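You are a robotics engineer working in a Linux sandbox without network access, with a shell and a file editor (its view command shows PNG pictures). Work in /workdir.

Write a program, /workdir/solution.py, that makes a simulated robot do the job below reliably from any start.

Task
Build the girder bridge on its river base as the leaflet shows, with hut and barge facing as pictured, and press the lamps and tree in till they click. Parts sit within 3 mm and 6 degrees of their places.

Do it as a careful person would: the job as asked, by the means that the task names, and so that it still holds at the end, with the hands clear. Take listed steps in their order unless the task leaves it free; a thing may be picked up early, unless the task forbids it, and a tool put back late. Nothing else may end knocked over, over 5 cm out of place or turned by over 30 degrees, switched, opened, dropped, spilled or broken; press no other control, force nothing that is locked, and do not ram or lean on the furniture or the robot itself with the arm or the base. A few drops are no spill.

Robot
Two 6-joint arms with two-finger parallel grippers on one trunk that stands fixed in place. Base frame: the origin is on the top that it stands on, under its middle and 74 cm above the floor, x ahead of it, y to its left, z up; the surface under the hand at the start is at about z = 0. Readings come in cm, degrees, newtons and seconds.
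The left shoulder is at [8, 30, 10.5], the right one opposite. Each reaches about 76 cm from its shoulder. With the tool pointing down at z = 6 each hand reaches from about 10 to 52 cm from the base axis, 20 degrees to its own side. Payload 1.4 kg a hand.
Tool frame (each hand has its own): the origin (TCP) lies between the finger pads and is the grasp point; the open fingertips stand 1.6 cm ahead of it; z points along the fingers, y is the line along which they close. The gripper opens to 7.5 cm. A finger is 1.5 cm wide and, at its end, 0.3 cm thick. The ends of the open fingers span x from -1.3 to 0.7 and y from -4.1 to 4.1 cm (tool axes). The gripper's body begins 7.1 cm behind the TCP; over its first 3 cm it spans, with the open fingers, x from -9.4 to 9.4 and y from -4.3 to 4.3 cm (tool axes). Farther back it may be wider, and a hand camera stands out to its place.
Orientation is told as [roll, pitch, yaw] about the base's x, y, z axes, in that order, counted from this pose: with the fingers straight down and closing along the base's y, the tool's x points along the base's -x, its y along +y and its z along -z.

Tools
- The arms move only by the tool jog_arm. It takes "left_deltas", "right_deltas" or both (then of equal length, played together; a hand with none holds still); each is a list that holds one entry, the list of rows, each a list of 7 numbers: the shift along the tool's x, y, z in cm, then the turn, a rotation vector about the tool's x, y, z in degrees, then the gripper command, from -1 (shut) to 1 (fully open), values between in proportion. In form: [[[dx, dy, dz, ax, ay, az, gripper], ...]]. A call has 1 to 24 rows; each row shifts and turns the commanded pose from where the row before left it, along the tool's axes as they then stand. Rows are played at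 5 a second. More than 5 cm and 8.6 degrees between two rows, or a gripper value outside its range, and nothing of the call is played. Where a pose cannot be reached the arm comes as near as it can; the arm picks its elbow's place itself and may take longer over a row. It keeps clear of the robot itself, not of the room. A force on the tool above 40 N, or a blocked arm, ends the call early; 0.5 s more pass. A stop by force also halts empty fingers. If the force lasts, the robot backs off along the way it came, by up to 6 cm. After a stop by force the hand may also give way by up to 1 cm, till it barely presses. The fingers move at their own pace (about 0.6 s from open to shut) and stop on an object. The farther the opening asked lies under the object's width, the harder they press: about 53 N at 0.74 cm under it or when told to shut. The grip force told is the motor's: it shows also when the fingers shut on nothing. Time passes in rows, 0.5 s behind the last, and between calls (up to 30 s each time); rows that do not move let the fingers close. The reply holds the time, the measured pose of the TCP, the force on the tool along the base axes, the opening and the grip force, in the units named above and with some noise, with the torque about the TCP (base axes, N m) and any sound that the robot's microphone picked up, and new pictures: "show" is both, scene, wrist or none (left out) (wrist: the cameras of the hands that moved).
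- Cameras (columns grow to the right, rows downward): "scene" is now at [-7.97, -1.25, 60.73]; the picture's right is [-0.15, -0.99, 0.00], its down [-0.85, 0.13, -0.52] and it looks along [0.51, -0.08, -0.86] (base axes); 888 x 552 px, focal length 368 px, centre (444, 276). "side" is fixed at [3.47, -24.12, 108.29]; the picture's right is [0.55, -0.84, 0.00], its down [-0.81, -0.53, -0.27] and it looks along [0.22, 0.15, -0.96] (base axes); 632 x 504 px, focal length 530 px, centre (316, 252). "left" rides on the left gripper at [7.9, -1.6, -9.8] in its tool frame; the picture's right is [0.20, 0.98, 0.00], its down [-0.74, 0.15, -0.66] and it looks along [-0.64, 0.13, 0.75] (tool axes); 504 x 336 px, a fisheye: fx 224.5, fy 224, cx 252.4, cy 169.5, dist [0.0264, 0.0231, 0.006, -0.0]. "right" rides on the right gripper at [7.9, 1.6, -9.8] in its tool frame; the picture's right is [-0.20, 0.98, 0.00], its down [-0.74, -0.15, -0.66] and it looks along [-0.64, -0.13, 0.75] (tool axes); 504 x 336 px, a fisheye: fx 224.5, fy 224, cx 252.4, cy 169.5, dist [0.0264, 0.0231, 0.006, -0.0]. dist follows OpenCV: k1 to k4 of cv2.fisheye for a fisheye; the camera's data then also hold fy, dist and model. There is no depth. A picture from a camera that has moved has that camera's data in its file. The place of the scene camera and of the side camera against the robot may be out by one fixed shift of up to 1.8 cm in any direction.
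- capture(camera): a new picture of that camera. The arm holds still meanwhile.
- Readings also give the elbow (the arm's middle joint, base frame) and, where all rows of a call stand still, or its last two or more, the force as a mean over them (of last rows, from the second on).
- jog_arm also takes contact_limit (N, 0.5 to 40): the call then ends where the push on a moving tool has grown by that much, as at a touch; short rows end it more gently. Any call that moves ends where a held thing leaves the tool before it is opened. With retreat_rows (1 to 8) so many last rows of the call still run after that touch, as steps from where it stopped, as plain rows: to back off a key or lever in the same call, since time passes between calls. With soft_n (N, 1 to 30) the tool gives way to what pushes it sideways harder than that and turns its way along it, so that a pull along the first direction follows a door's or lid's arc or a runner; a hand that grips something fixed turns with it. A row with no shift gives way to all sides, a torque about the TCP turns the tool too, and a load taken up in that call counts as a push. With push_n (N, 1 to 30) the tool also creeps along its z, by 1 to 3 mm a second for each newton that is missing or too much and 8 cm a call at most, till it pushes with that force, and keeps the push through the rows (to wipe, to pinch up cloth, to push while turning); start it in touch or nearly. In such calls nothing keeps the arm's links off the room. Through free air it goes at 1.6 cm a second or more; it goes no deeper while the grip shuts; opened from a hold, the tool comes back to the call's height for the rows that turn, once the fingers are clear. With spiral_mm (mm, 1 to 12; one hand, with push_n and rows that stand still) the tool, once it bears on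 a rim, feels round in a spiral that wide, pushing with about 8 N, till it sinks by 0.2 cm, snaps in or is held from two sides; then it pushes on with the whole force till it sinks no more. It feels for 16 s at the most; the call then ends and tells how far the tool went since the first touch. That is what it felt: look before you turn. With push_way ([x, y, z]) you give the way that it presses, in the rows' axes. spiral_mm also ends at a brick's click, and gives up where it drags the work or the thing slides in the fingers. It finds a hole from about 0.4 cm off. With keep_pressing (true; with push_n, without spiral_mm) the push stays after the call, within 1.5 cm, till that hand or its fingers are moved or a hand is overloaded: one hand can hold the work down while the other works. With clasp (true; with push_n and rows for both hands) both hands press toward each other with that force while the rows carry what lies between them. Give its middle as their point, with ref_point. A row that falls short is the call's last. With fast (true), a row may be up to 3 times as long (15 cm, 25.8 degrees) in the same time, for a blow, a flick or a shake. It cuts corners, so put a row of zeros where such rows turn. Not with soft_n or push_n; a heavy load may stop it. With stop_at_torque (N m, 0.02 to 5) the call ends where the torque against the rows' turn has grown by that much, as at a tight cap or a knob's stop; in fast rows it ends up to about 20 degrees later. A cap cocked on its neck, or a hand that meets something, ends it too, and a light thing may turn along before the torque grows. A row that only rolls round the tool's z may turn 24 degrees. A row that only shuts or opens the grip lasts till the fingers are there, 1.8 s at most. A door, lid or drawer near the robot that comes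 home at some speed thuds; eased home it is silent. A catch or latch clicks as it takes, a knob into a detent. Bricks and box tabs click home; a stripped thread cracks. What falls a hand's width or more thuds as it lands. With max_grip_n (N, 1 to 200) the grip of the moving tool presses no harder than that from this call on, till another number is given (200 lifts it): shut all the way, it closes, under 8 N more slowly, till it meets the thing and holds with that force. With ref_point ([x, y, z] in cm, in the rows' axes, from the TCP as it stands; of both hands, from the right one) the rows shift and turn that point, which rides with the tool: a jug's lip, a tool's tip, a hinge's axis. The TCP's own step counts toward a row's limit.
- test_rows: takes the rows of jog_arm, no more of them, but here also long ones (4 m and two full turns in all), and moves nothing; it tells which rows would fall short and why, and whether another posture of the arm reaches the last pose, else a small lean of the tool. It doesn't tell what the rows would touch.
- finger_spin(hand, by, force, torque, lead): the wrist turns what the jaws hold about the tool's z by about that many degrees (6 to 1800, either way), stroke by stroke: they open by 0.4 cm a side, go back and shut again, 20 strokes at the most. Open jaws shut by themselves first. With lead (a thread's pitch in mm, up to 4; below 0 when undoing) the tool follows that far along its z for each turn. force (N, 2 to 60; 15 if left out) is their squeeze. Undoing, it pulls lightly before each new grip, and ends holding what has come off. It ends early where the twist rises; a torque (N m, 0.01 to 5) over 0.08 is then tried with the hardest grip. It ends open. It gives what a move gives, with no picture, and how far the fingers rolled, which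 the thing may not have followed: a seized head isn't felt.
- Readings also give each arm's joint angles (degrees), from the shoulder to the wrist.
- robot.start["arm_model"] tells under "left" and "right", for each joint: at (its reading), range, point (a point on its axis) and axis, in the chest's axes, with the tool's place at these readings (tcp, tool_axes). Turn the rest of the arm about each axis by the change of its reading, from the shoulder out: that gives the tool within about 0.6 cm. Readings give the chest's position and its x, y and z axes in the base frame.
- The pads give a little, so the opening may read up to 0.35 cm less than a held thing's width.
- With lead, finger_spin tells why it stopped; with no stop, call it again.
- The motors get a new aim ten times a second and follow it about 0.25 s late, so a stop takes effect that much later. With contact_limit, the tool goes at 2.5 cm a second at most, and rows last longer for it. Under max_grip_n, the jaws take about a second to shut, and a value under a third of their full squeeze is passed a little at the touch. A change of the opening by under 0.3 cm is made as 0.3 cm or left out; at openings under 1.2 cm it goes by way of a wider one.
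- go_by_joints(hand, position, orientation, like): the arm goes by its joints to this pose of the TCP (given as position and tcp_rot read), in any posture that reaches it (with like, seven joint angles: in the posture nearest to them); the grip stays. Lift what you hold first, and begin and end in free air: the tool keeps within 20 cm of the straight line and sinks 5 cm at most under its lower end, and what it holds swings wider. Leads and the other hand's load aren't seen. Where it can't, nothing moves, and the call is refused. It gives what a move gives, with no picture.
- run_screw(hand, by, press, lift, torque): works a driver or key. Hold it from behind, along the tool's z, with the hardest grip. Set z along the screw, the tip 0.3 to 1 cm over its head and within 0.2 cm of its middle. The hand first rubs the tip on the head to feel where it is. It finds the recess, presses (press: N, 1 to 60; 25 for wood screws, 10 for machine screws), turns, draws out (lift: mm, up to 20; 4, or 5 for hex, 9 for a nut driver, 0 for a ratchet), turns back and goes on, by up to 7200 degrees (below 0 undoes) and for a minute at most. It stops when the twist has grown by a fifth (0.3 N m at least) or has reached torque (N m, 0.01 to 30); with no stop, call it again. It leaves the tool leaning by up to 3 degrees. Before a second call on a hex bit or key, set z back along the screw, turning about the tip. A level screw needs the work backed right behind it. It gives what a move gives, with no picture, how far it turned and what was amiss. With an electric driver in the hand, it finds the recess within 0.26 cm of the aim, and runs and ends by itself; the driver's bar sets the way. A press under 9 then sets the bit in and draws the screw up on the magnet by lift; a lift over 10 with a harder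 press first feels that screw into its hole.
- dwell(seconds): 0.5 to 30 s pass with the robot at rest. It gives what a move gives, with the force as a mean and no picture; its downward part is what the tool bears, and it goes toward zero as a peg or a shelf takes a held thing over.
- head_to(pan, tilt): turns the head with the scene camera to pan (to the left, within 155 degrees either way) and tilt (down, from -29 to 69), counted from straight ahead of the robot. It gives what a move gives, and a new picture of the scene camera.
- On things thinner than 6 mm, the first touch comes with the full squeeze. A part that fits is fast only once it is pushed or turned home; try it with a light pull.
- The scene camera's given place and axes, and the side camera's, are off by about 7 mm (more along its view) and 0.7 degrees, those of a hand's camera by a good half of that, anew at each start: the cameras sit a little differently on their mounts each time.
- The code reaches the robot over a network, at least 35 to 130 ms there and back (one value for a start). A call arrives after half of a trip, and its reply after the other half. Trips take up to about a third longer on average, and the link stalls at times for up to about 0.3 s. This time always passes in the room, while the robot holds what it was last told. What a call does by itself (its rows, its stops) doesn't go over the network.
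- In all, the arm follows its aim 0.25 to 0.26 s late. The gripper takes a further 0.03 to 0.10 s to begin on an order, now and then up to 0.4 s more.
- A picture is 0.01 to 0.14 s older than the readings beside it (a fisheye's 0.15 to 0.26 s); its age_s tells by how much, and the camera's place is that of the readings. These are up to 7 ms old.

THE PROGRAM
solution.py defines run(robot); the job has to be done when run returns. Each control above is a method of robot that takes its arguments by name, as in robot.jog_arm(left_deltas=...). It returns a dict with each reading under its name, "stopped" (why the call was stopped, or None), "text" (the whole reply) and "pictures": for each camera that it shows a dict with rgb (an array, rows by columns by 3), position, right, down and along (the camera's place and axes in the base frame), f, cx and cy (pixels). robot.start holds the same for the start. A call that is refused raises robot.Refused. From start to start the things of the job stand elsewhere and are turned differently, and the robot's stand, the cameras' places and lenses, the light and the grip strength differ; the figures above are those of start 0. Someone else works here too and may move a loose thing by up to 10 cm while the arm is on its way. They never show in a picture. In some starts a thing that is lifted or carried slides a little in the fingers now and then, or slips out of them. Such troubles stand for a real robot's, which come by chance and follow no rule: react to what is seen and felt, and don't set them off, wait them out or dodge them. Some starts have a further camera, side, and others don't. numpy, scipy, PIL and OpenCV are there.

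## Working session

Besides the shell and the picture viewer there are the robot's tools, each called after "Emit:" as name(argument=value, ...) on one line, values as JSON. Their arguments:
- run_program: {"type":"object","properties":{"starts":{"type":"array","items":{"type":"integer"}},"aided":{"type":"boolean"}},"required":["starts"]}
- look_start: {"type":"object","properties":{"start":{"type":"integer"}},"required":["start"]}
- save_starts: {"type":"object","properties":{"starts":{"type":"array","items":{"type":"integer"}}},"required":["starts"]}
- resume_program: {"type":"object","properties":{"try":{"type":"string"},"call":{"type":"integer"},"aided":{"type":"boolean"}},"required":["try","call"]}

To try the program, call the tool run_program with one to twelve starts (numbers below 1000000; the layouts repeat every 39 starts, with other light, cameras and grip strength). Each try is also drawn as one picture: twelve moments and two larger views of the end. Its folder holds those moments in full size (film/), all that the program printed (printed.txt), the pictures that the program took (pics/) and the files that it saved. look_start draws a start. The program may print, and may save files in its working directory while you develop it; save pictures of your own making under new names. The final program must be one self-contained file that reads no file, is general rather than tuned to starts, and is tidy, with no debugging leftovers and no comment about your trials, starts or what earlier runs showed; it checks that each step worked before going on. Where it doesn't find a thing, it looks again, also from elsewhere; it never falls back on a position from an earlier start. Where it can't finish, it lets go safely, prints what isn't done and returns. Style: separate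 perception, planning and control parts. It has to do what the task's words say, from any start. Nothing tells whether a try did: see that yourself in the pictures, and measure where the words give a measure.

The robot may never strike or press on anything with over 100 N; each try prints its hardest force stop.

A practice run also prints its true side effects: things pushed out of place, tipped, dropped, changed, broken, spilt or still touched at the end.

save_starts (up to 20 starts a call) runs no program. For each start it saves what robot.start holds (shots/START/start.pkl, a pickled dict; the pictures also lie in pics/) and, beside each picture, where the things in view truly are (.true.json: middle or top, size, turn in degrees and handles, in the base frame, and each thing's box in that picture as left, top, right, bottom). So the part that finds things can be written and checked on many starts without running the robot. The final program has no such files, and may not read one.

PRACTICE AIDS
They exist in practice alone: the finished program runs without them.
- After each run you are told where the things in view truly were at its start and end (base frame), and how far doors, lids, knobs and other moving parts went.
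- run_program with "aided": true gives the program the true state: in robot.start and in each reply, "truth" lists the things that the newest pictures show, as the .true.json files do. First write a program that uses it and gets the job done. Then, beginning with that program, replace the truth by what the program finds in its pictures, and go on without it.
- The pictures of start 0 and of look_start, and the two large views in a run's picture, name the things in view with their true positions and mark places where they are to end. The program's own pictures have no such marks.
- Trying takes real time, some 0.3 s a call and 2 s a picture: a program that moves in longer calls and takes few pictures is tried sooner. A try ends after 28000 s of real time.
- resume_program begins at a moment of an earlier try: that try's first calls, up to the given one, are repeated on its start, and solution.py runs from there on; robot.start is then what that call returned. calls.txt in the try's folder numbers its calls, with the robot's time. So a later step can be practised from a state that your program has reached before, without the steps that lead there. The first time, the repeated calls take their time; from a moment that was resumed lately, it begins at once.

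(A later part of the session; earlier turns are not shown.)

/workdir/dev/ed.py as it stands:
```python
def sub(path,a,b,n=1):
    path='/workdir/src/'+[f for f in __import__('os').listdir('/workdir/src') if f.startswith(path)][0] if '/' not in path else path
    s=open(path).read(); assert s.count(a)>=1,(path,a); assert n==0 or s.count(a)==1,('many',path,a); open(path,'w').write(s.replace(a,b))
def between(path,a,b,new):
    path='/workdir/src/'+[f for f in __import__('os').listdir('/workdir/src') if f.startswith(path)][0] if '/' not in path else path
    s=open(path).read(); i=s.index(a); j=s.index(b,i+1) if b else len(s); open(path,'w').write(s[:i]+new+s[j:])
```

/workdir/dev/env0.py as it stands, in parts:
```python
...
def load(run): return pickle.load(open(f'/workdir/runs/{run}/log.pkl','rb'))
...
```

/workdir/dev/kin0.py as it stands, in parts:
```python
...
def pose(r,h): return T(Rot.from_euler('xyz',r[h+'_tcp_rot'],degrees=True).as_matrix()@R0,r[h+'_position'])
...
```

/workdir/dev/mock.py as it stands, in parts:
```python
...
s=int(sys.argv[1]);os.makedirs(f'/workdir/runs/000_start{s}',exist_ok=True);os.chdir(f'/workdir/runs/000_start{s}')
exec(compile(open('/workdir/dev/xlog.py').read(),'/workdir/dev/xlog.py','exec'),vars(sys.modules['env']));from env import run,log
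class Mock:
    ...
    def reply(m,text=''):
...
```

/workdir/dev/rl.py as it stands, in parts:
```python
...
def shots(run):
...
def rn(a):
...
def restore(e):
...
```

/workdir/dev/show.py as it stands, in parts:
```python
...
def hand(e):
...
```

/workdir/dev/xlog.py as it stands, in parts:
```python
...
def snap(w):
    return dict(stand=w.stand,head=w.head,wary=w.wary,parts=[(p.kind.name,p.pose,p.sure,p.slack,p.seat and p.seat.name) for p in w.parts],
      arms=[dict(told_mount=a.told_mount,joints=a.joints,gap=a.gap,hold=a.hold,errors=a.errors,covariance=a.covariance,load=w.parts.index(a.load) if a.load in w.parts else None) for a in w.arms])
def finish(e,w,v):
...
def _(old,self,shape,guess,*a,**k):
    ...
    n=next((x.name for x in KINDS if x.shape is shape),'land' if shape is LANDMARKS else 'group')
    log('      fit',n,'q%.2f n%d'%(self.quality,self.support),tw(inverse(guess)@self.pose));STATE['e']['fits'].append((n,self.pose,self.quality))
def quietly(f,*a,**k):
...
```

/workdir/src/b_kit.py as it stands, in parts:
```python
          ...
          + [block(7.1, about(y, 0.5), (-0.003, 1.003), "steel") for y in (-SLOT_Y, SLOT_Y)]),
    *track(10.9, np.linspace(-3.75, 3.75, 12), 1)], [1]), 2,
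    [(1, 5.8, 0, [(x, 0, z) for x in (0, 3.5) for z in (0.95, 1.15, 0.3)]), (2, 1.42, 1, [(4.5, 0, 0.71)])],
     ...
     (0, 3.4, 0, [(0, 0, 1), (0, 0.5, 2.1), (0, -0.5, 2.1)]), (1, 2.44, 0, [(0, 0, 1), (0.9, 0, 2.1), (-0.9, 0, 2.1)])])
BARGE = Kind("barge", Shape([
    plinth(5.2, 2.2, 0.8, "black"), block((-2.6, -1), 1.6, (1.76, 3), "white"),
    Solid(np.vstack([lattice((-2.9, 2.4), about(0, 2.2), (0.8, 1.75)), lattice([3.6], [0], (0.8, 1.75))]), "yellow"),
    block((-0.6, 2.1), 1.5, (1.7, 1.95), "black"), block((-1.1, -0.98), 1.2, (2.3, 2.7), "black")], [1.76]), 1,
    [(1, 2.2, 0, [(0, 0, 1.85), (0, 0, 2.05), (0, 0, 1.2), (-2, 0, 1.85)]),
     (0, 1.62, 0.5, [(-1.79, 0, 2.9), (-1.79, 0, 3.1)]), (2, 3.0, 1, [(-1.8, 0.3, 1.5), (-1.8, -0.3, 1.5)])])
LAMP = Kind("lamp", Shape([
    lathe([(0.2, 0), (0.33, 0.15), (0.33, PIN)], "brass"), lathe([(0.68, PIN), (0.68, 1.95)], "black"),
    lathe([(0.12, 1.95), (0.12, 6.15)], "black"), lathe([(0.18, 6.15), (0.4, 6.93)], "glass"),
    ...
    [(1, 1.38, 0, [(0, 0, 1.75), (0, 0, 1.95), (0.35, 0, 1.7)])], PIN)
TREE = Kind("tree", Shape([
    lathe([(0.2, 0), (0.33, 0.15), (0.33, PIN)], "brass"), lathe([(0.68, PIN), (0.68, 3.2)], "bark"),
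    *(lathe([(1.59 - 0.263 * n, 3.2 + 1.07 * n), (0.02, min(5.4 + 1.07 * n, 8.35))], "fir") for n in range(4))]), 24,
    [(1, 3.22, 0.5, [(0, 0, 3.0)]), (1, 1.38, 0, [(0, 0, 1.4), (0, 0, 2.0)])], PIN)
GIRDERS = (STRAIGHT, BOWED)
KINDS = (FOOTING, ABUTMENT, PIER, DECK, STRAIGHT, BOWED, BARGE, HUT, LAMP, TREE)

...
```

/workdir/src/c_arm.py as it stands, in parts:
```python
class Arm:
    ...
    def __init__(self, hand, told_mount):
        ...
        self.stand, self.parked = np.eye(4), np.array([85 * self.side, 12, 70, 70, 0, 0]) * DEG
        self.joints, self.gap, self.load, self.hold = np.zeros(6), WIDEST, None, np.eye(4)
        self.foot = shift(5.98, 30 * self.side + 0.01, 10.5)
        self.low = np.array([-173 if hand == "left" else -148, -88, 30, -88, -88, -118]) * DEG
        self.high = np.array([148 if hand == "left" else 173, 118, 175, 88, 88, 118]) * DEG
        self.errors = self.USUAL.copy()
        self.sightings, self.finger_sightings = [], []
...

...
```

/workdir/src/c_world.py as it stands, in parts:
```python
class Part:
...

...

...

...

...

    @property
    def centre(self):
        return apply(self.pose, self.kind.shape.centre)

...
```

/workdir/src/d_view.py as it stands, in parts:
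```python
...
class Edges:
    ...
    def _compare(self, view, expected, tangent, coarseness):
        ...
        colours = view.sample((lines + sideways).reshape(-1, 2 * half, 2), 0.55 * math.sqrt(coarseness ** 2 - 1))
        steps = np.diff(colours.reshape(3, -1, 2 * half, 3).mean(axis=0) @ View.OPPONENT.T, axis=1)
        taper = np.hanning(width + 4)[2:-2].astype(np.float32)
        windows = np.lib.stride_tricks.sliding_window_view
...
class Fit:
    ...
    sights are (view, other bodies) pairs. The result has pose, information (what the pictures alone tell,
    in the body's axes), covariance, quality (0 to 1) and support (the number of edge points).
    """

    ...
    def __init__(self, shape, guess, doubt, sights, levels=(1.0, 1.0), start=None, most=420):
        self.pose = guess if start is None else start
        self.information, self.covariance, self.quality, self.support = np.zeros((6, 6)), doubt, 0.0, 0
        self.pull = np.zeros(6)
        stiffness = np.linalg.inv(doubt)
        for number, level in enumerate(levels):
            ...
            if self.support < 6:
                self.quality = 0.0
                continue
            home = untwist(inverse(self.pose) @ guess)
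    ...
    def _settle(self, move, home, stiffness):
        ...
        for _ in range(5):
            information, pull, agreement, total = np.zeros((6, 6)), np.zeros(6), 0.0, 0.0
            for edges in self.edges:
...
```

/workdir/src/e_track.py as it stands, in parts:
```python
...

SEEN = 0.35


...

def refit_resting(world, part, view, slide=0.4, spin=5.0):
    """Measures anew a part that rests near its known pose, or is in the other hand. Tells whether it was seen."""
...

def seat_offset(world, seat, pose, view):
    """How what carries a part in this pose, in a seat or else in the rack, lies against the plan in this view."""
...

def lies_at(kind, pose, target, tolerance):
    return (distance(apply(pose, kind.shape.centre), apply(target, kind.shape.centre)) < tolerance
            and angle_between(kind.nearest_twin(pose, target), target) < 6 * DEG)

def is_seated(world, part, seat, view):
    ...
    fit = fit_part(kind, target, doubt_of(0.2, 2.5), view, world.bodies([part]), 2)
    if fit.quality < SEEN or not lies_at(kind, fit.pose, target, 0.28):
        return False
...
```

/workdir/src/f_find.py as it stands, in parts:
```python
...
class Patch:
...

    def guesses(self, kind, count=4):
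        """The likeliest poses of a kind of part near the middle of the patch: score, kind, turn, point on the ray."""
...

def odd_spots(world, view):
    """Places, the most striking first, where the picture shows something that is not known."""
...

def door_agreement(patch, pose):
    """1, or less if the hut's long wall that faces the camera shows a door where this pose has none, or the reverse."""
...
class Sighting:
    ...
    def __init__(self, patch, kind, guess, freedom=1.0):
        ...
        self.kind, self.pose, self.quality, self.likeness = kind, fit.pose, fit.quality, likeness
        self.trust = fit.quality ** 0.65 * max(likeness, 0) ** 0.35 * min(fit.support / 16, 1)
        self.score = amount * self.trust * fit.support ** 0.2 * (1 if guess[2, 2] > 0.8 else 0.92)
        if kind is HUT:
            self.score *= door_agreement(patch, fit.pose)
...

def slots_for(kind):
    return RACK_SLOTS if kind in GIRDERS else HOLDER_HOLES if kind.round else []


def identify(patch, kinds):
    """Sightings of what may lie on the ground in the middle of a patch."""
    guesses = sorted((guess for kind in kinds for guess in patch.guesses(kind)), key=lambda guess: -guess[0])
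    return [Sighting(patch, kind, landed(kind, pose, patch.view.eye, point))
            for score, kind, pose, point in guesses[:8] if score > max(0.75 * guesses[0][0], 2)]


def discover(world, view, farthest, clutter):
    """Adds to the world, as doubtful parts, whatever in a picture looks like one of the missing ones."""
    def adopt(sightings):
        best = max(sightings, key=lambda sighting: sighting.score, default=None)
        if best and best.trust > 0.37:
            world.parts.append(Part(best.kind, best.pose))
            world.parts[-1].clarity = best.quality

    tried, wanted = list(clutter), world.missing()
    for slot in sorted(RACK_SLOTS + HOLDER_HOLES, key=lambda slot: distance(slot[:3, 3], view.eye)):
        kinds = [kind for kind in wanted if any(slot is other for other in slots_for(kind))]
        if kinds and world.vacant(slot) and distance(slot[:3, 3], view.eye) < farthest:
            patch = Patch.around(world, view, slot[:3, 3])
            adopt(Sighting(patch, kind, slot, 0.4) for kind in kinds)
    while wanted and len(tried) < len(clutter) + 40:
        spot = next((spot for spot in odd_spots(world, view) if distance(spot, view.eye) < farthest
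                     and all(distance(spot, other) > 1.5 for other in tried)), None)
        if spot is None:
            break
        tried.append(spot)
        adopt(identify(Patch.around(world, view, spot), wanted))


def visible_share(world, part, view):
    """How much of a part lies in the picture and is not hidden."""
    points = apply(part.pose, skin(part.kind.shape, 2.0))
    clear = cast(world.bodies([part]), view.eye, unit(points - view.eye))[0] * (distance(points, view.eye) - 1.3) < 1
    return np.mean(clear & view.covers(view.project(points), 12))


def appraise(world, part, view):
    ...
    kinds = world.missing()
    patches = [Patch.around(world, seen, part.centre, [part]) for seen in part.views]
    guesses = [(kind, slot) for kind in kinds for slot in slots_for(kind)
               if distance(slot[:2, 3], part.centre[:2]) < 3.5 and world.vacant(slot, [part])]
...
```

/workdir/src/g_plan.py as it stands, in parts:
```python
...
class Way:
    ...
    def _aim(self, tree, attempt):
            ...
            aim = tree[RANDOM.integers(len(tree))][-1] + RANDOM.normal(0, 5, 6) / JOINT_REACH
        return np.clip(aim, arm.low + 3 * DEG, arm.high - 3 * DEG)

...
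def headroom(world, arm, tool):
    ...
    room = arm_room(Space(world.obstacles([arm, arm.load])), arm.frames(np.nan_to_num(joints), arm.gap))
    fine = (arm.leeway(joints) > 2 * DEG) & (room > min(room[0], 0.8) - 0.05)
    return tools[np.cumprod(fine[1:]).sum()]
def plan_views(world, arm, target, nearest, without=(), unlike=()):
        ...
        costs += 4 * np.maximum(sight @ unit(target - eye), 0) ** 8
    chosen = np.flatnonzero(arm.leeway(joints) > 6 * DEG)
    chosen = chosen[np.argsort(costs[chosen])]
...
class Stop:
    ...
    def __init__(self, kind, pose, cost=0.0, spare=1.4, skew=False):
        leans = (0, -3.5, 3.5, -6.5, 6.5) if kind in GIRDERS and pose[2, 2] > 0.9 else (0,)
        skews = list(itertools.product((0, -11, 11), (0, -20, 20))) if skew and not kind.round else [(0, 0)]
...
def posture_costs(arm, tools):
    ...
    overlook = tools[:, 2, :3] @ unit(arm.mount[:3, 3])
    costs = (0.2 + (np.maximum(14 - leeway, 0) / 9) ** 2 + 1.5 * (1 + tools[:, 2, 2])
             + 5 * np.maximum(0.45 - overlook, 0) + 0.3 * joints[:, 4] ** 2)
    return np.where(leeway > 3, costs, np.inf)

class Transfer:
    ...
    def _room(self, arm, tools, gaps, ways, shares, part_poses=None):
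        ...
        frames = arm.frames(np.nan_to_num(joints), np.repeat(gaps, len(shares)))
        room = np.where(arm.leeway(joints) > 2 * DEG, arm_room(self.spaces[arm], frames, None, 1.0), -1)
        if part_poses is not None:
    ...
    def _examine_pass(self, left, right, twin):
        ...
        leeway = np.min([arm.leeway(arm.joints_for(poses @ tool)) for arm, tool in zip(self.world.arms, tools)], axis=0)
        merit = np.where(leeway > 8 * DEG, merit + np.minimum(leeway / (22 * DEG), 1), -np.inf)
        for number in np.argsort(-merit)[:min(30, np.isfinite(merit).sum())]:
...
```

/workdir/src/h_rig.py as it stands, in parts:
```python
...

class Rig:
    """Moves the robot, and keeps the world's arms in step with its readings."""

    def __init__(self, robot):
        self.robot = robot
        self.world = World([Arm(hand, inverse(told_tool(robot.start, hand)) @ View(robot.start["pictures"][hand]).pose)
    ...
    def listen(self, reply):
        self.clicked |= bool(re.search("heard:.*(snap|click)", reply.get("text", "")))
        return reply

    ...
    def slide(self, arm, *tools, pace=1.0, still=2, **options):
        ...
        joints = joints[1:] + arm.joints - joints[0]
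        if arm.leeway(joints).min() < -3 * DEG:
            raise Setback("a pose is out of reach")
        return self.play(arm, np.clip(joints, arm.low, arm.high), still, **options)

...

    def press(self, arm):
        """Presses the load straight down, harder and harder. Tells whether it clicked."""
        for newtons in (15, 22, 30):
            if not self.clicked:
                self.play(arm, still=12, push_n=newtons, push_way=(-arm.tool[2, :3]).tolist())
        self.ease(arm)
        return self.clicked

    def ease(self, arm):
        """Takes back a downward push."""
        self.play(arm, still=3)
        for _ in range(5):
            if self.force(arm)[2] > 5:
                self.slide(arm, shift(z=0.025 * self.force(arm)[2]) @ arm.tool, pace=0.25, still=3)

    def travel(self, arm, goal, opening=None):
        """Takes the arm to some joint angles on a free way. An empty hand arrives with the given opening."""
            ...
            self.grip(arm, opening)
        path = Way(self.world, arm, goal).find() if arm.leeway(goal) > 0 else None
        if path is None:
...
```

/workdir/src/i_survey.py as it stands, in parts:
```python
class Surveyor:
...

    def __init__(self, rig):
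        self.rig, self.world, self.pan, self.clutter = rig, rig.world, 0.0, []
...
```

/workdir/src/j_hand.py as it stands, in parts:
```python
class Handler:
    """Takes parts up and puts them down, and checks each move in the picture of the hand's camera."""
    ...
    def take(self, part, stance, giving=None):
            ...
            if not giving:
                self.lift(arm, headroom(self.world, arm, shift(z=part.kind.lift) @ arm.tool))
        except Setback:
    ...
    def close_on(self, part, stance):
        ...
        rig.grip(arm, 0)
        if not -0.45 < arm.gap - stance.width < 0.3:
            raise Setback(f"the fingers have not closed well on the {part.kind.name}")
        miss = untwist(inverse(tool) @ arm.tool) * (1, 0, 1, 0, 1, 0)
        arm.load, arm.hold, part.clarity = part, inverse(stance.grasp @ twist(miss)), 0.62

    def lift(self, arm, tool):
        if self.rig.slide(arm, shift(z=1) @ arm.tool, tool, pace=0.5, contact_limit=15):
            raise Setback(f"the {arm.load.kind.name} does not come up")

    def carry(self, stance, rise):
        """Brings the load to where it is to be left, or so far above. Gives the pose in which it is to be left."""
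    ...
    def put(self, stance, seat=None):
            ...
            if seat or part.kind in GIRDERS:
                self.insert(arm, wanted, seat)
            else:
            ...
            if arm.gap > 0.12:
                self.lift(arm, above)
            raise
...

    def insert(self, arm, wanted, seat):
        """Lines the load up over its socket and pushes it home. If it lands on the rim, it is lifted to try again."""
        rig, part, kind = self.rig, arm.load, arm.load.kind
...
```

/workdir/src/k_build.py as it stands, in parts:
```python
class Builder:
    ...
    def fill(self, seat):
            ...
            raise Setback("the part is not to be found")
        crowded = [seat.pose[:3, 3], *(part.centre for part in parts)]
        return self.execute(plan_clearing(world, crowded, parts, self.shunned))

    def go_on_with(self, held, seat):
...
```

```bash
cd /workdir/dev; cp -r ../src /tmp/src_011; cat > e1.py <<'E'
from ed import *
# models
between('b_','BARGE = Kind','LAMP = Kind','''BARGE = Kind("barge", Shape([
    plinth(5.2, 2.2, 0.8, "black"),
    Solid(np.vstack([lattice((-2.92, 2.38), about(0, 2.22), (0.8, 1.8)), lattice([3.6], [0], (0.8, 1.8))]), "yellow"),
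    block((-0.6, 2.17), 1.54, (1.7, 1.94), "slate"), block((-2.62, -1), 1.62, (1.8, 2.98), "white"),
    block((-2.64, -0.98), 1.2, (2.46, 2.87), "black")], [1.8]), 1,
    [(1, 2.22, 0, [(0, 0, 1.85), (0, 0, 2.05), (0, 0, 1.2), (-2, 0, 1.85)]),
     (0, 1.66, 0.5, [(-1.81, 0, 2.9), (-1.81, 0, 3.1)]), (2, 3.0, 1, [(-1.8, 0.3, 1.5), (-1.8, -0.3, 1.5)])])
''')
between('b_','TREE = Kind','GIRDERS =','''TREE = Kind("tree", Shape([
    lathe([(0.2, 0), (0.33, 0.15), (0.33, PIN)], "brass"), lathe([(0.68, PIN), (0.68, 1.95)], "bark"),
    lathe([(0.2, 1.95), (0.2, 3.2)], "bark"),
    *(lathe([(1.59 - 0.263 * n, 3.2 + 1.07 * n), (0.02, min(5.4 + 1.07 * n, 8.35))], "fir") for n in range(4))]), 24,
    [(1, 3.22, 0.5, [(0, 0, 3.0)]), (1, 1.38, 0, [(0, 0, 1.4), (0, 0, 1.75)])], PIN)
''')
sub('b_','np.linspace(-3.75, 3.75, 12), 1)], [1]), 2,','np.linspace(-3.75, 3.75, 12), 1)], [1, 1.17]), 2,')
sub('j_','-0.45 < arm.gap - stance.width','-0.58 < arm.gap - stance.width')
# reach
between('c_arm','        self.low = np','        self.errors = self.USUAL','''        self.low = np.array([-171.5 if hand == "left" else -146.5, -86.5, 31.5, -86.5, -86.5, -116.5]) * DEG
        self.high = np.array([146.5 if hand == "left" else 171.5, 116.5, 173.5, 86.5, 86.5, 116.5]) * DEG
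''')
sub('c_arm','''    @property
    def mount(self):''','''    def feasible(self, joints):
        """The nearest joint angles within the limits that leave the fingertips, or the load's foot, in place."""
        def place(angles):
            return apply(self.told_tool(angles), [self.hold[:3, 3] if self.load else FINGERTIP]).swapaxes(-1, -2)

        near = np.clip(joints, self.low, self.high)
        slopes = np.concatenate([place(near + step) - place(near) for step in 1e-4 * np.eye(6)[:3]], axis=-1) / 1e-4
        for _ in range(2):
            near[..., :3] += np.linalg.solve(slopes, place(joints) - place(near))[..., 0]
        return np.clip(near, self.low, self.high)

    @property
    def mount(self):''')
sub('g_','(arm.leeway(joints) > 2 * DEG) & (room > min','(arm.leeway(joints) > 0.5 * DEG) & (room > min')
sub('g_','arm.leeway(joints) > 6 * DEG','arm.leeway(joints) > 4.5 * DEG')
sub('g_','np.maximum(14 - leeway, 0)','np.maximum(12.5 - leeway, 0)')
sub('g_','np.where(leeway > 3, costs','np.where(leeway > 1.5, costs')
sub('g_','np.where(arm.leeway(joints) > 2 * DEG, arm_room','np.where(arm.leeway(joints) > -DEG, arm_room')
sub('g_','arm.low + 3 * DEG, arm.high - 3 * DEG','arm.low + 2 * DEG, arm.high - 2 * DEG')
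sub('g_','np.where(leeway > 8 * DEG, merit + np.minimum(leeway / (22 * DEG)','np.where(leeway > 6.5 * DEG, merit + np.minimum(leeway / (20 * DEG)')
sub('g_','(0, -3.5, 3.5, -6.5, 6.5)','(0, -3.5, 3.5, -6.5, 6.5, -10, 10)')
sub('h_','''        if arm.leeway(joints).min() < -3 * DEG:
            raise Setback("a pose is out of reach")
        return self.play(arm, np.clip(joints, arm.low, arm.high), still, **options)''','''        return self.play(arm, within_reach(arm, joints), still, **options)''')
sub('h_','''class Rig:''','''def within_reach(arm, joints):
    if arm.leeway(joints).min() < -12 * DEG:
        raise Setback("a pose is out of reach")
    return arm.feasible(joints)


class Rig:''')
sub('h_','path = Way(self.world, arm, goal).find() if arm.leeway(goal) > 0 else None','path = Way(self.world, arm, within_reach(arm, goal)).find()')
# sounds, press
sub('h_','''        self.clicked |= bool(re.search("heard:.*(snap|click)", reply.get("text", "")))
''','''        for sound in re.findall("snap|click|pop", " ".join(re.findall("heard:.*", reply.get("text", "")))):
            self.clicked = sound != "pop"
''')
between('h_','    def press(self, arm):','    def travel(','''    def press(self, arm):
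        """Presses the load down harder and harder, giving way to forces from the side. Tells whether it clicked."""
        for newtons in (14, 18, 22, 26, 30):
            if not self.clicked:
                self.slide(arm, shift(*self.GIVE[:2] * self.force(arm)[:2]) @ arm.tool, pace=0.15, still=10,
                           push_n=newtons, push_way=(-arm.tool[2, :3]).tolist())
        self.ease(arm)
        return self.clicked

    def ease(self, arm):
        """Takes back a downward push."""
        for _ in range(6):
            if self.force(arm)[2] > 5:
                self.slide(arm, shift(*self.GIVE * self.force(arm)) @ arm.tool, pace=0.25, still=3)

''')
sub('h_','''    """Moves the robot, and keeps the world's arms in step with its readings."""
''','''    """Moves the robot, and keeps the world's arms in step with its readings."""

    GIVE = np.array([0.045, 0.045, 0.028])  # cm by which a command is shifted to take off a newton
''')
# light
sub('d_','''        steps = np.diff(colours.reshape(3, -1, 2 * half, 3).mean(axis=0) @ View.OPPONENT.T, axis=1)
''','''        colours = colours.reshape(3, -1, 2 * half, 3).mean(axis=0)
        self.light = np.clip((colours[:, half - 6:half + 6].max(axis=(1, 2)) - 20) / 60, 0.15, 1)
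        steps = np.diff(colours @ View.OPPONENT.T, axis=1)
''')
sub('d_','''in the body's axes), covariance, quality (0 to 1) and support (the number of edge points).
''','''in the body's axes), covariance, support (the number of edge points), quality (0 to 1), and lit_quality,
    in which edges that lie in the dark count for little.
''')
sub('d_','''        self.information, self.covariance, self.quality, self.support = np.zeros((6, 6)), doubt, 0.0, 0
        self.pull = np.zeros(6)
''','''        self.information, self.covariance = np.zeros((6, 6)), doubt
''')
sub('d_','''                self.quality = 0.0
''','''                self.quality = self.lit_quality = 0.0
''')
between('d_','            information, pull, agreement, total',None,'''            information, pull, trusts = np.zeros((6, 6)), np.zeros(6), []
            for edges in self.edges:
                offsets, trust = edges.peaks(move)
                weighted = edges.jacobian.T * (trust * edges.weight / (2 * edges.step * self.PIXEL_NOISE) ** 2)
                information, pull = information + weighted @ edges.jacobian, pull + weighted @ offsets
                trusts.append([trust, edges.weight, edges.light])
            self.covariance = np.linalg.inv(information + stiffness)
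            move = self.covariance @ (pull + stiffness @ home)
        trust, weight, light = np.hstack(trusts)
        self.quality, self.lit_quality = np.average(trust, weights=weight), np.average(trust, weights=weight * light)
        self.information = information
        return move
''')
E
python e1.py; grep -n "\.pull\|Fit(" ../src/*.py | cut -c1-170; cat t53.py t54.py | cut -c1-250
```

```text
../src/e_track.py:23:    fits = [Fit(LANDMARKS, np.eye(4), carried(2 * view.doubt, view.pose, np.eye(4)), sights,
../src/e_track.py:61:        fit = Fit(fingers, arm.tool, doubt, [(view, world.bodies(FINGERS))], (4, 2, 1, 1))
../src/e_track.py:98:    fits = [Fit(kind.shape, guess, doubt, [(view, others)], levels, most=most) for _ in range(tries)]
../src/e_track.py:126:    fit = Fit(carriers, guess, doubt, [(view, world.bodies(hosts or [members[0][0]]))], (1.5, 1, 1))
from rl import *
L=shots(rn('11_60'));w,v=restore(L[47])
print([(p.centre.round(1),p.sure) for p in w.parts if p.kind is FOOTING])
for i in range(0,36):
    if 'pose' not in L[i]: continue
    w,v=restore(L[i]);p=Part(FOOTING,shift(-.5,-44.5,.3))
    if visible_share(w,p,v)<.7 or (v.fisheye and distance(v.eye,p.centre)>42): continue
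    S=odd_spots(w,v);n=distance(S,p.centre).argmin();patch=Patch.around(w,v,S[n])
    print(i,v.fisheye,n,S[n].round(1),[round(float(g[0]),1) for g in patch.guesses(FOOTING)],[(apply(s.pose,FOOTING.shape.centre).round(1),round(s.pose[2,2],2),round(s.trust,2)) for s in sorted(identify(patch,[FOOTING]),key=lambda s:-s.score)[:1]])
from rl import *
ims=[]
def show(r,i,kind,c,tilts):
    w,v=restore(shots(rn(r))[i]);w.parts=[p for p in w.parts if distance(p.centre,c)>2.5];patch=Patch.around(w,v,np.array(c))
    S=[Sighting(patch,kind,kind.settled(shift(*c+RANDOM.normal(0,.5,3))@turn(2,y*DEG)@shift(*-kind.shape.centre))) for y in range(0,180,6)]
    s=max(S,key=lambda s:s.score);print(r,i,apply(s.pose,kind.shape.centre).round(1),np.degrees(np.arccos(s.pose[2,2])).round(),'q %.2f like %.2f trust %.2f score %.1f'%(s.quality,s.likeness,s.trust,s.score),'|',[(round(float(g[0]),1),round(g[2][2,2]
    z=3.6;im,off=crop(v,v.project(np.array(c)),100,90,z);dots(im,v,kind.shape,s.pose,patch.bodies,z,off,(0,0,255));ims.append(im)
for i in (0,17): show('11_60',i,FOOTING,(-.5,-44.5,1.7),0)
import re
n=[k for k,l in enumerate(open('/workdir/runs/011_start49/log.txt').read().split('\n')[:120]) if 'picture' in l];print(len(n)-1)
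for i in (0,len(n)-1): show('11_49',i,DECK,(-21.2,-28.4,1.6),0)
sheet(ims,'/workdir/v/a.png',4)
```

```bash
cd /workdir/dev; cat > e2.py <<'E'
from ed import *
sub('c_arm','''        self.joints, self.gap, self.load, self.hold = np.zeros(6), WIDEST, None, np.eye(4)
''','''        self.joints, self.gap, self.load = np.zeros(6), WIDEST, None
        self.hold = self.firm_hold = np.eye(4)  # the load's pose in the tool: as last seen, and as it was gripped
''')
sub('j_','''        arm.load, arm.hold, part.clarity = part, inverse(stance.grasp @ twist(miss)), 0.62
''','''        arm.load, part.clarity = part, 0.62
        arm.hold = arm.firm_hold = inverse(stance.grasp @ twist(miss))
''')
sub('e_','SEEN = 0.35\n','SEEN, SEEN_IN_HAND = 0.34, 0.28\n')
between('e_','def refit_resting(','def seat_offset(','''def slots_for(kind):
    return RACK_SLOTS if kind in GIRDERS else HOLDER_HOLES if kind.round else []


def expect_resting(world, part, view, slide, spin):
    """The pose in which a view should show a part that is to be gripped, and the covariance of that pose."""
    kind, guess = part.kind, view.kit @ part.pose
    for slot in slots_for(kind):
        if lies_at(kind, part.pose, slot, 0.8, 14) and not world.holder(part):
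            return (seat_offset(world, None, slot, view) @ kind.nearest_twin(slot, part.pose),
                    doubt_of((0.08, 0.08, 0.05), (3, 3, 3) if kind.round else (5, 0.4, 0.8)))
    level = any(abs(guess[2, :3] @ (rest @ twin)[2, :3]) > 0.998 for rest in kind.rests for twin in kind.symmetries)
    rise, tip = (slide, spin) if world.holder(part) else (0.1, 1.5) if level else (0.2, 3.0)
    return guess, carried(doubt_of((slide, slide, rise), (tip, tip, spin)), shift(*part.centre), guess)


def refit_resting(world, part, view, slide=0.4, spin=5.0):
    """Measures anew a part that rests near its known pose, or is in the other hand. Tells whether it was seen."""
    guess, doubt = expect_resting(world, part, view, slide, spin)
    fit = fit_part(part.kind, guess, doubt + carried(view.doubt, view.pose, guess), view, world.bodies([part]), 2)
    if fit.lit_quality < SEEN:
        return False
    part.pose, part.slack = fit.pose, min(part.slack, 0.2)
    if holder := world.holder(part):
        holder.hold = inverse(holder.tool) @ fit.pose
    return True


def fit_part(kind, guess, doubt, view, others, tries=1, most=420, start=None):
    if kind.round:
        doubt = doubt * np.outer(*[(1, 1, 1, 1, 1, 0.01)] * 2)
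    levels = blur_levels(view, doubt, guess, kind.shape.radius)
    fits = [Fit(kind.shape, guess, doubt, [(view, others)], levels, start, most) for _ in range(tries)]
    return max(fits, key=lambda fit: fit.quality)


def refit_held(world, arm, view):
    """Measures how the part sits in the fingers. Tells whether it was seen.

    It is taken to have slid only if that suits the picture clearly better, and the more so, the larger the slide.
    """
    part, guess, bodies = arm.load, arm.tool @ arm.firm_hold, world.bodies([arm.load])

    def fit(slide, sink, swing, tries, start=None):
        doubt = (carried(doubt_of((slide, 0.05, slide), swing), arm.tool @ shift(*FINGERTIP), guess)
                 + carried(doubt_of((0, 0, sink), 0), np.eye(4), guess))
        return fit_part(part.kind, guess, doubt, view, bodies, tries, start=start)

    best = fit(0.1, 0, (1, 2, 1), 1, arm.tool @ arm.hold)
    for margin, *freedom in ((0.05, 0.12, 0.4, (1, 3, 1), 2), (0.08, 0.4, 0, (1, 9, 1), 2),
                             (0.12, 1.0, 0, (1, 22, 1), 5), (0.12, 0.4, 0, (5, 12, 15), 3)):
        if best.quality < part.clarity - margin:
            slid = fit(*freedom)
            if slid.quality > best.quality + margin and slid.lit_quality > SEEN + 0.6 * margin:
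                best, arm.firm_hold = slid, inverse(arm.tool) @ slid.pose
    if best.lit_quality < SEEN_IN_HAND:
        return False
    part.pose, part.clarity, arm.hold = best.pose, max(best.quality, 0.5), inverse(arm.tool) @ best.pose
    return True


''')
sub('f_','''def slots_for(kind):
    return RACK_SLOTS if kind in GIRDERS else HOLDER_HOLES if kind.round else []


''','')
sub('e_','def lies_at(kind, pose, target, tolerance):','def lies_at(kind, pose, target, tolerance, degrees=6):')
sub('e_','target), target) < 6 * DEG)','target), target) < degrees * DEG)')
sub('e_','if fit.quality < SEEN or not lies_at','if fit.lit_quality < SEEN + 0.03 or not lies_at')
between('j_','class Handler:','    def __init__(self, rig):','''class Insertion:
    """Lines a load up over its socket and lowers it home. If it lands on the rim, it is lifted to try a bit aside.

    A girder, which the hand's camera sees edge on, is tried along its slot, and rather inside of it than outside.
    """

    AROUND = np.array([(0, 0), (0, 0), (0.16, 0.16), (-0.16, -0.16), (0.16, -0.16), (-0.16, 0.16)])
    ALONG = np.array([(0.03, 0), (0.03, 0.25), (0.03, -0.25), (0.17, 0), (0.03, 0.5), (0.03, -0.5), (-0.12, 0)])

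    def __init__(self, rig, arm, wanted, seat):
        self.rig, self.arm, self.part, self.kind = rig, arm, arm.load, arm.load.kind
        self.wanted, self.seat, self.target = wanted, seat, wanted

    def perform(self):
        girder, inward = self.kind in GIRDERS, np.sign(BRIDGE_X - self.wanted[0, 3])
        lower = self.slip_in if girder else self.press_in if self.kind.round else self.push_in
        self.rig.clicked = False
        for aside in self.ALONG * (inward, 1) if girder else self.AROUND:
            self.line_up(aside, self.kind.lift - (0.6 if girder else 0.8))
            if lower(aside):
                self.rig.ease(self.arm)
                return
            self.rig.lift(self.arm, shift(z=self.kind.lift - 0.4) @ self.arm.tool)
        raise Setback(f"the {self.kind.name} does not go in")

    def tool_at(self, aside, height):
        return shift(*aside, height) @ self.target @ inverse(self.arm.hold)

    def measure(self, aside=(0, 0), bent=True):
        """Finds load and socket in one picture, and gives their misfit."""
        world, view = self.rig.world, self.rig.look(self.arm, bent)
        if not refit_held(world, self.arm, view):
            raise Setback(f"the {self.kind.name} is not clearly seen in the hand")
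        target = seat_offset(world, self.seat, self.wanted, view) @ self.wanted
        self.target = self.kind.nearest_twin(target, self.part.pose) if self.kind.round else target
        return misfit(self.kind, self.part.pose, shift(*aside) @ self.target)

    def line_up(self, aside, height):
        """Each correction comes down from above, so that the joints' friction acts as it will in lowering."""
        for _ in range(6):
            self.rig.slide(self.arm, self.tool_at(aside, height + 0.7), self.tool_at(aside, height), pace=0.35)
            beside, lowest, _ = self.measure(aside, bent=False)
            if beside < 0.11 and lowest > self.kind.depth:
                break

    def slip_in(self, aside):
        """Lowers a girder with hardly any push, as that might tip the deck. Tells whether it has gone in."""
        tool = self.tool_at(aside, 0.3)
        for low_enough in (0.66, 0.55):
            self.rig.slide(self.arm, tool, pace=0.2)
            beside, *heights = self.measure(aside)
            if beside > 0.4 or np.mean(heights) > low_enough:
                return False
            tool = shift(z=-max(np.mean(heights), 0.05)) @ self.arm.tool
        return True

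    def push_in(self, aside):
        """Lowers a loosely fitting part until it is home or the push grows. Tells whether it has gone in."""
        for share, depth, low_enough in ((1, 0.1, 0.12), (0, 0.12, 0.28), (0, 0.25, 0.28)):
            self.rig.slide(self.arm, self.tool_at(share * aside, -depth), pace=0.25)
            push = self.rig.force(self.arm)[2]
            beside, lowest, highest = self.measure()
            if beside < 0.25 and highest < (0.45 if push > 7 else low_enough):
                return True
            if lowest > 0.5 or push > 12:
                break
        return False

    def press_in(self, aside):
        """Sets a pin into its hole and presses it. Tells whether it has clicked."""
        for share, depth in ((1, 0.15), (0, 0.25)):
            self.rig.slide(self.arm, self.tool_at(share * aside, -depth), pace=0.25)
            if self.rig.clicked or self.measure()[1] > 0.5 or self.rig.press(self.arm):
                break
        return self.rig.clicked


class Handler:
    """Takes parts up and puts them down, and checks each move in the picture of the hand's camera."""

''')
between('j_','\n    def insert(self, arm, wanted, seat):',None,'')
between('j_','    def lift(self, arm, tool):','    def carry(','')
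sub('j_','self.lift(arm, headroom','rig.lift(arm, headroom')
sub('j_','self.lift(arm, above)','rig.lift(arm, above)')
sub('j_','self.insert(arm, wanted, seat)','Insertion(rig, arm, wanted, seat).perform()')
sub('h_','    def press(self, arm):','''    def lift(self, arm, tool):
        if self.slide(arm, shift(z=1) @ arm.tool, tool, pace=0.5, contact_limit=15):
            raise Setback(f"the {arm.load.kind.name} does not come up")

    def press(self, arm):''')
sub('h_','''        """Takes back a downward push."""
        for _ in range(6):
            if self.force(arm)[2] > 5:''','''        """Takes back what push there is on the tool."""
        for _ in range(6):
            if np.linalg.norm(self.force(arm)) > 6.5:''')
sub('/workdir/dev/xlog.py',"'q%.2f n%d'%(self.quality,self.support)","'q%.2f n%d/%.2f'%(self.quality,self.support,self.lit_quality)")
sub('/workdir/dev/xlog.py',"hold=a.hold,","hold=a.hold,firm_hold=a.firm_hold,")
E
python e2.py; grep -n "def doubt_of" -A5 ../src/a_geom.py; grep -n "\.depth" ../src/*.py | cut -c1-120; python t53.py; python t54.py; sed -n 1,60p ../runs/011_start49/log.txt | grep -E "FOUND" | cut -c1-80 | awk '{printf "%s;",$0}' | tr -s ' '; grep -E "APPRAISE" ../runs/011_start49/log.txt | grep -E "\[-(19|2[0-4])\.. +-(2[5-9]|3[0-2])" | head
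```

```text
92:def doubt_of(shift_cm, turn_deg):
93-    """A covariance from standard deviations, each one number or three."""
94-    return np.diag(np.concatenate([np.broadcast_to(shift_cm, 3), np.broadcast_to(turn_deg, 3) * DEG]) ** 2)
95-
96-
97-def unit(vectors):
../src/b_kit.py:98:        self.name, self.shape, self.grips, self.depth, self.round = name, shape, grips, depth, turns 
../src/j_hand.py:43:            if beside < 0.11 and lowest > self.kind.depth:
[(array([2.8, 5.5, 3.2]), True), (array([32.4, 18.3,  1.5]), True)]
0 False 10 [ -0.7 -49.2   1.5] [2.4, 2.2, 2.2, 2.2] [(array([ -1.1, -45.9,   1.3]), -1.0, 0.27)]
7 False 10 [ -0.7 -49.2   1.5] [2.3, 2.2, 2.2, 2.1] [(array([ -0.6, -45.1,   1.3]), -0.99, 0.32)]
17 True 1 [ -0.7 -49.6   1.5] [2.3, 2.0, 1.9, 1.8] [(array([ -1.2, -45. ,   1.3]), -1.0, 0.38)]
26 True 1 [ -5.5 -39.2   1.5] [2.7, 2.7, 2.6, 2.6] [(array([ -8.5, -39.3,   3.8]), -0.05, 0.32)]
11_60 0 [ -0.7 -44.5   1.8] 9.0 q 0.56 like 0.18 trust 0.38 score 1.8 | [(2.5, 0), (2.4, -1), (2.3, -1), (2.3, 1), (2.2, 0), (2.2, 0), (2.2, 0), (2.2, 0)] [(0.02, 0.29, 1.2), (-0.99, 0.31, 1.2), (-1.0, 0.26, 1.2), (1.0, 0.25, 1.0)]
11_60 17 [ -0.7 -44.5   1.8] 10.0 q 0.77 like 0.48 trust 0.65 score 5.4 | [(2.9, -1), (2.9, 1), (2.5, 0), (2.4, 0), (2.3, 0), (2.3, -1), (2.2, 0), (2.1, 0)] [(-1.0, 0.37, 2.6), (0.99, 0.64, 5.1), (-0.07, 0.3, 1.7), (-0.06, 0.35, 1.7)]
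14
11_49 0 [-21.1 -28.7   1.6] 8.0 q 0.64 like 0.89 trust 0.72 score 31.8 | [(9.5, 1), (8.7, -1), (6.0, -1), (5.9, 1)] [(0.99, 0.72, 32.0), (-0.99, 0.61, 19.7)]
11_49 14 [-21.1 -28.8   1.5] 8.0 q 0.54 like 0.51 trust 0.53 score 5.0 | [(2.3, 1), (2.2, 1), (2.2, 1), (2.1, -1), (2.0, -1), (1.8, -1), (1.8, -1)] [(1.0, 0.0, -0.0), (0.99, 0.06, 0.0), (1.0, 0.0, -0.0), (-1.0, 0.12, 0.2)]
 FOUND straight girder [-16.3 35.2 2.4] t0 q0.65; FOUND bowed girder [-12.5 35.2 3. ] t0 q0.65; FOUND straight girder [-8.7 35.2 2.4] t0 q0.57; FOUND straight girder [-4.9 35.2 2.4] t0 q0.61; FOUND bowed girder [-1.1 35.2 3. ] t1 q0.63; FOUND straight girder [ 2.7 35.2 2.4] t0 q0.58; FOUND abutment [ -6.7 -49.5 2.4] t86 q0.56; FOUND abutment [ 15.6 -27.3 2.3] t90 q0.53; FOUND deck [-15.1 -8.7 1.7] t1 q0.52; FOUND deck [-18.7 16.1 1.6] t1 q0.54; FOUND abutment [-20.9 -27.6 5.3] t2 q0.28; FOUND footing [-14.3 -18.9 2.2] t0 q0.71;  APPRAISE 1 dec -> deck [-21.  -28.5   1.5] t173 trust 0.67 lead 2.12
```

```bash
cd /workdir/dev; cat > e3.py <<'E'
from ed import *
between('f_','def odd_spots(','def door_agreement','''def odd_spots(world, view, tried):
    """Places, the most striking first, where the picture shows something that is neither known nor tried."""
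    rows, columns = np.arange(TABLE.low[0] + 2, TABLE.high[0] - 1, 0.4), np.arange(CABLES_Y - 10, TABLE.high[1], 0.4)
    patch = Patch(world, view, grid(rows, columns, 1.5))
    oddness = np.minimum(np.linalg.norm(patch.excess, axis=2), 0.4) ** 2
    for spot in tried:
        oddness[distance(patch.points, spot) < 2.4] = 0
    strength = cv2.GaussianBlur(oddness, (0, 0), 4.5)
    peaks = (strength == cv2.dilate(strength, np.ones((11, 11)))) & (strength > 0.008)
    return patch.points[peaks][np.argsort(-strength[peaks])]


''')
sub('f_','odd_spots(world, view) if','odd_spots(world, view, tried) if')
sub('f_','''        self.trust = fit.quality ** 0.65 * max(likeness, 0) ** 0.35 * min(fit.support / 16, 1)
        self.score = amount * self.trust * fit.support ** 0.2 * (1 if guess[2, 2] > 0.8 else 0.92)
''','''        on_table = np.all(np.abs(apply(fit.pose, kind.mass_centre) - TABLE.centre)[:2] < (TABLE.high - TABLE.centre)[:2])
        self.trust = fit.quality ** 0.65 * max(likeness, 0) ** 0.35 * min(fit.support / 16, 1) * on_table
        usualness = 1 if guess[2, 2] > 0.8 else 0.92 if guess[2, 2] > -0.8 else 0.8
        self.score = amount * self.trust * fit.support ** 0.2 * usualness
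''')
sub('f_','''    guesses = sorted((guess for kind in kinds for guess in patch.guesses(kind)), key=lambda guess: -guess[0])
''','''    guesses = [guess for kind in kinds for guess in patch.guesses(kind, max(4, 8 // len(kinds)))]
    guesses.sort(key=lambda guess: -guess[0])
''')
sub('f_','def guesses(self, kind, count=4):','def guesses(self, kind, count):')
sub('f_','''    patches = [Patch.around(world, seen, part.centre, [part]) for seen in part.views]
''','''    phantoms = [other for other in world.doubtful()
                if other.clarity < 0.4 or distance(other.centre[:2], part.centre[:2]) < 3]
    patches = [Patch.around(world, seen, part.centre, phantoms) for seen in part.views]
''')
sub('k_','''        crowded = [seat.pose[:3, 3], *(part.centre for part in parts)]
        return self.execute(plan_clearing(world, crowded, parts, self.shunned))
''','''        clearing = plan_clearing(world, [seat.pose[:3, 3], *(part.centre for part in parts)], parts, self.shunned)
        for part in parts:
            part.question()
        return self.execute(clearing)
''')
E
python e3.py; cat > t53.py <<'E'
from rl import *
L=shots(rn('11_60'))
for i in (0,7,17,26):
    w,v=restore(L[i]);n=len(w.parts);t=time.time();discover(w,v,42 if v.fisheye else 200,())
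    print(i,[k.name for k in w.missing()][:3],[(p.kind.name,p.centre.round(1),round(p.clarity,2)) for p in w.parts[n:] if p.kind is FOOTING],len(w.parts)-n,round(time.time()-t))
E
python t53.py; cat rl.py | grep -n "def restore" -A12 | cut -c1-200; cat par.sh; cat mock.py | cut -c1-200 | head -70
```

```text
0 ['footing', 'abutment', 'pier'] [('footing', array([-13.3, -32.1,   2.2]), 0.72), ('footing', array([-21.3,  18.3,   2.3]), 0.37)] 19 21
7 ['footing', 'abutment', 'pier'] [('footing', array([-13.3, -32.1,   2.2]), 0.73), ('footing', array([-21.3,  18.2,   2.3]), 0.38), ('footing', array([ -2.6, -44.7,   3. ]), 0.33)] 22 15
17 ['footing', 'pier'] [('footing', array([ -1.2, -45. ,   1.3]), 0.38)] 1 7
26 ['footing'] [('footing', array([ 20.5, -34.1,   2.8]), 0.33), ('footing', array([ -0.7, -44.7,   1.8]), 0.77), ('footing', array([ -8.8, -39.5,   3.7]), 0.3)] 3 8
20:def restore(e):
21-    v=View(pic_of(e))
22-    for k in('pose','kit','doubt','anchored'):
23-        if k in e: setattr(v,k,e[k])
24-    return world_of(e['world']),v
25-def dots(im,v,shape,pose,others,z,off,col):
26-    e=Edges(v,shape,pose,others,1,900)
27-    if e.count:
28-        for p in (e.pixels-off+.5)*z-.5: cv2.circle(im,tuple((p*16).astype(int)),11,col,-1,cv2.LINE_AA,4)
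29-def crop(v,c,w,h,z):
30-    off=np.clip(c-np.array([w/2,h/2]),0,np.maximum(v.size-[w,h],0)).astype(int)
31-    im=v.rgb[off[1]:off[1]+h,off[0]:off[0]+w,::-1];im=(255*(im/255)**.8).astype(np.uint8);return cv2.resize(im,None,fx=z,fy=z,interpolation=cv2.INTER_CUBIC),off
32-def draw(e,i):
#!/bin/bash
# par.sh script args... : runs each arg separately, two at a time
s=$1; shift; printf '%s\n' "$@" | xargs -P2 -n1 python $s
"""kinematic mock: python mock.py layout [drop_call ...]"""
from sim0 import *
import os
s=int(sys.argv[1]);os.makedirs(f'/workdir/runs/000_start{s}',exist_ok=True);os.chdir(f'/workdir/runs/000_start{s}')
exec(compile(open('/workdir/dev/xlog.py').read(),'/workdir/dev/xlog.py','exec'),vars(sys.modules['env']));from env import run,log
class Mock:
    class Refused(Exception): pass
    def __init__(m):
        m.d=d=pickle.load(open(f'/workdir/shots/{s}/start.pkl','rb'));m.w=w=truth_world(s);m.t=0;m.n=0;m.start=d
        for k,xy in((BARGE,(6,25.5)),(TREE,(15,29))): w.parts.append(part_(k,k.settled(shift(*xy)),0))
        for a in w.arms: a.joints=a.told_joints(told_tool(d,a.hand));a.told_mount=inverse(told_tool(d,a.hand))@View(d['pictures'][a.hand]).pose
    def reply(m,text=''):
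        r=dict(stopped=None,text=text,time_s=m.t);r['head pan, tilt']=m.d['head pan, tilt']
        for a in m.w.arms:
            T=a.told_tool(a.joints);R=T@turn(1,math.pi);h=a.hand
            r.update({h+'_position':T[:3,3],h+'_tcp_rot':np.degrees([math.atan2(R[2,1],R[2,2]),-math.asin(R[2,0]),math.atan2(R[1,0],R[0,0])]),h+'_finger_gap':a.gap,h+'_ft_force':np.zeros(3)})
        return r
    def pic(m,name,told,true):
        p=dict(m.d['pictures'][name]);p.update(right=told[:3,0],down=told[:3,1],along=told[:3,2],position=told[:3,3]);v=View(p);v.pose=true
        px=np.stack(np.meshgrid(*map(np.arange,v.size)),-1).astype(float);_,o,pa,no=cast(m.w.bodies(),v.eye,v.rays(px).reshape(-1,3))
        p['rgb']=cv2.GaussianBlur(shade(pa,no[:,2]).reshape(*px.shape[:2],3).astype(np.uint8),(0,0),.9);return {name:p}
    def capture(m,camera):
        a=m.w.arms[HANDS.index(camera)];return dict(pictures=m.pic(camera,a.told_tool(a.joints)@a.told_mount,a.tool@a.mount))
    def head_to(m,pan,tilt):
        T=shift(-8,0,60)@turn(2,(pan-90)*DEG)@turn(0,(-90-tilt)*DEG);return dict(m.reply(),pictures=m.pic('scene',T,m.w.stand@T))
    def jog_arm(m,left_deltas=None,right_deltas=None,fast=False,push_n=0,**o):
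        a=m.w.arms[left_deltas is None];T=a.told_tool(a.joints);rows=(left_deltas or right_deltas)[0];m.t+=.2*len(rows)+.6;b=m.w.arms[left_deltas is not None]
        for r in rows:
            if np.linalg.norm(r[:3])>5*(1+2*fast) or np.linalg.norm(r[3:6])>8.6*(1+2*fast) or abs(r[6])>1: raise m.Refused('row %s'%r)
            T=T@twist(np.array(r[:6])*[1,1,1,DEG,DEG,DEG])
        if push_n: T=shift(z=-.4)@T
        a.joints=a.told_joints(T);assert a.leeway(a.joints)>-.03;g=3.75*(r[6]+1)
        if a.load:
            a.load.pose=a.tool@a.hold;m.n+=fast
            if fast and str(m.n) in sys.argv[2:]: p=a.load;p.pose=p.kind.settled(shift(-14,RANDOM.uniform(-20,20))@turn(2,1.)@p.kind.rests[0]);a.load=None;a.gap=0;log('DROP');return m.reply()
            if g>a.gap: a.load=None;a.gap=g
        else:
            if g<.1<a.gap:
                tip=apply(a.tool,FINGERTIP);p=min(m.w.parts,key=lambda p:distance(apply(p.pose,skin(p.kind.shape,.5)),tip).min());G,W,_=grasps_of(p.kind)
                X=(p.pose@p.kind.symmetries)[:,None]@G;i=(distance(X[...,:3,3],a.tool[:3,3])+3*angle_between(X,a.tool)).argmin();g=W[i%len(G)]-.1;a.load=p;a.hold=inverse(G[i%len(G)])
            a.gap=g
        return m.reply('heard: snap' if push_n else '')
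m=Mock();run(m);print(m.t,time.process_time(),[(q.name,round(d,1)) for q in SEATS if (d:=min(distance(p.pose[:3,3],q.pose[:3,3]) for p in m.w.parts))>.3][:3])
```

```bash
cd /workdir/dev; (timeout 500 python mock.py 6 2>&1 | tail -5; python ev.py 0_6 | tail -8 | cut -c1-200) & (timeout 500 python t23.py 14 2>&1 | tail -12 | cut -c1-250); wait
```

```text
14 [ 42. -15.] cpu 15 rp:12/2 rrsg:10/1 frsg:12/2*
The bridge is built.
965.9999999999998 131.918185619 [('left lamp', 0.5), ('right lamp', 0.6), ('tree', 0.5)]
== 0_6
  left lamp: heard: snap [1237p185]
  right lamp: heard: snap [1286p193]
  tree: heard: snap [1334p201]; cpu 131 pics 205 [1391p205]
```

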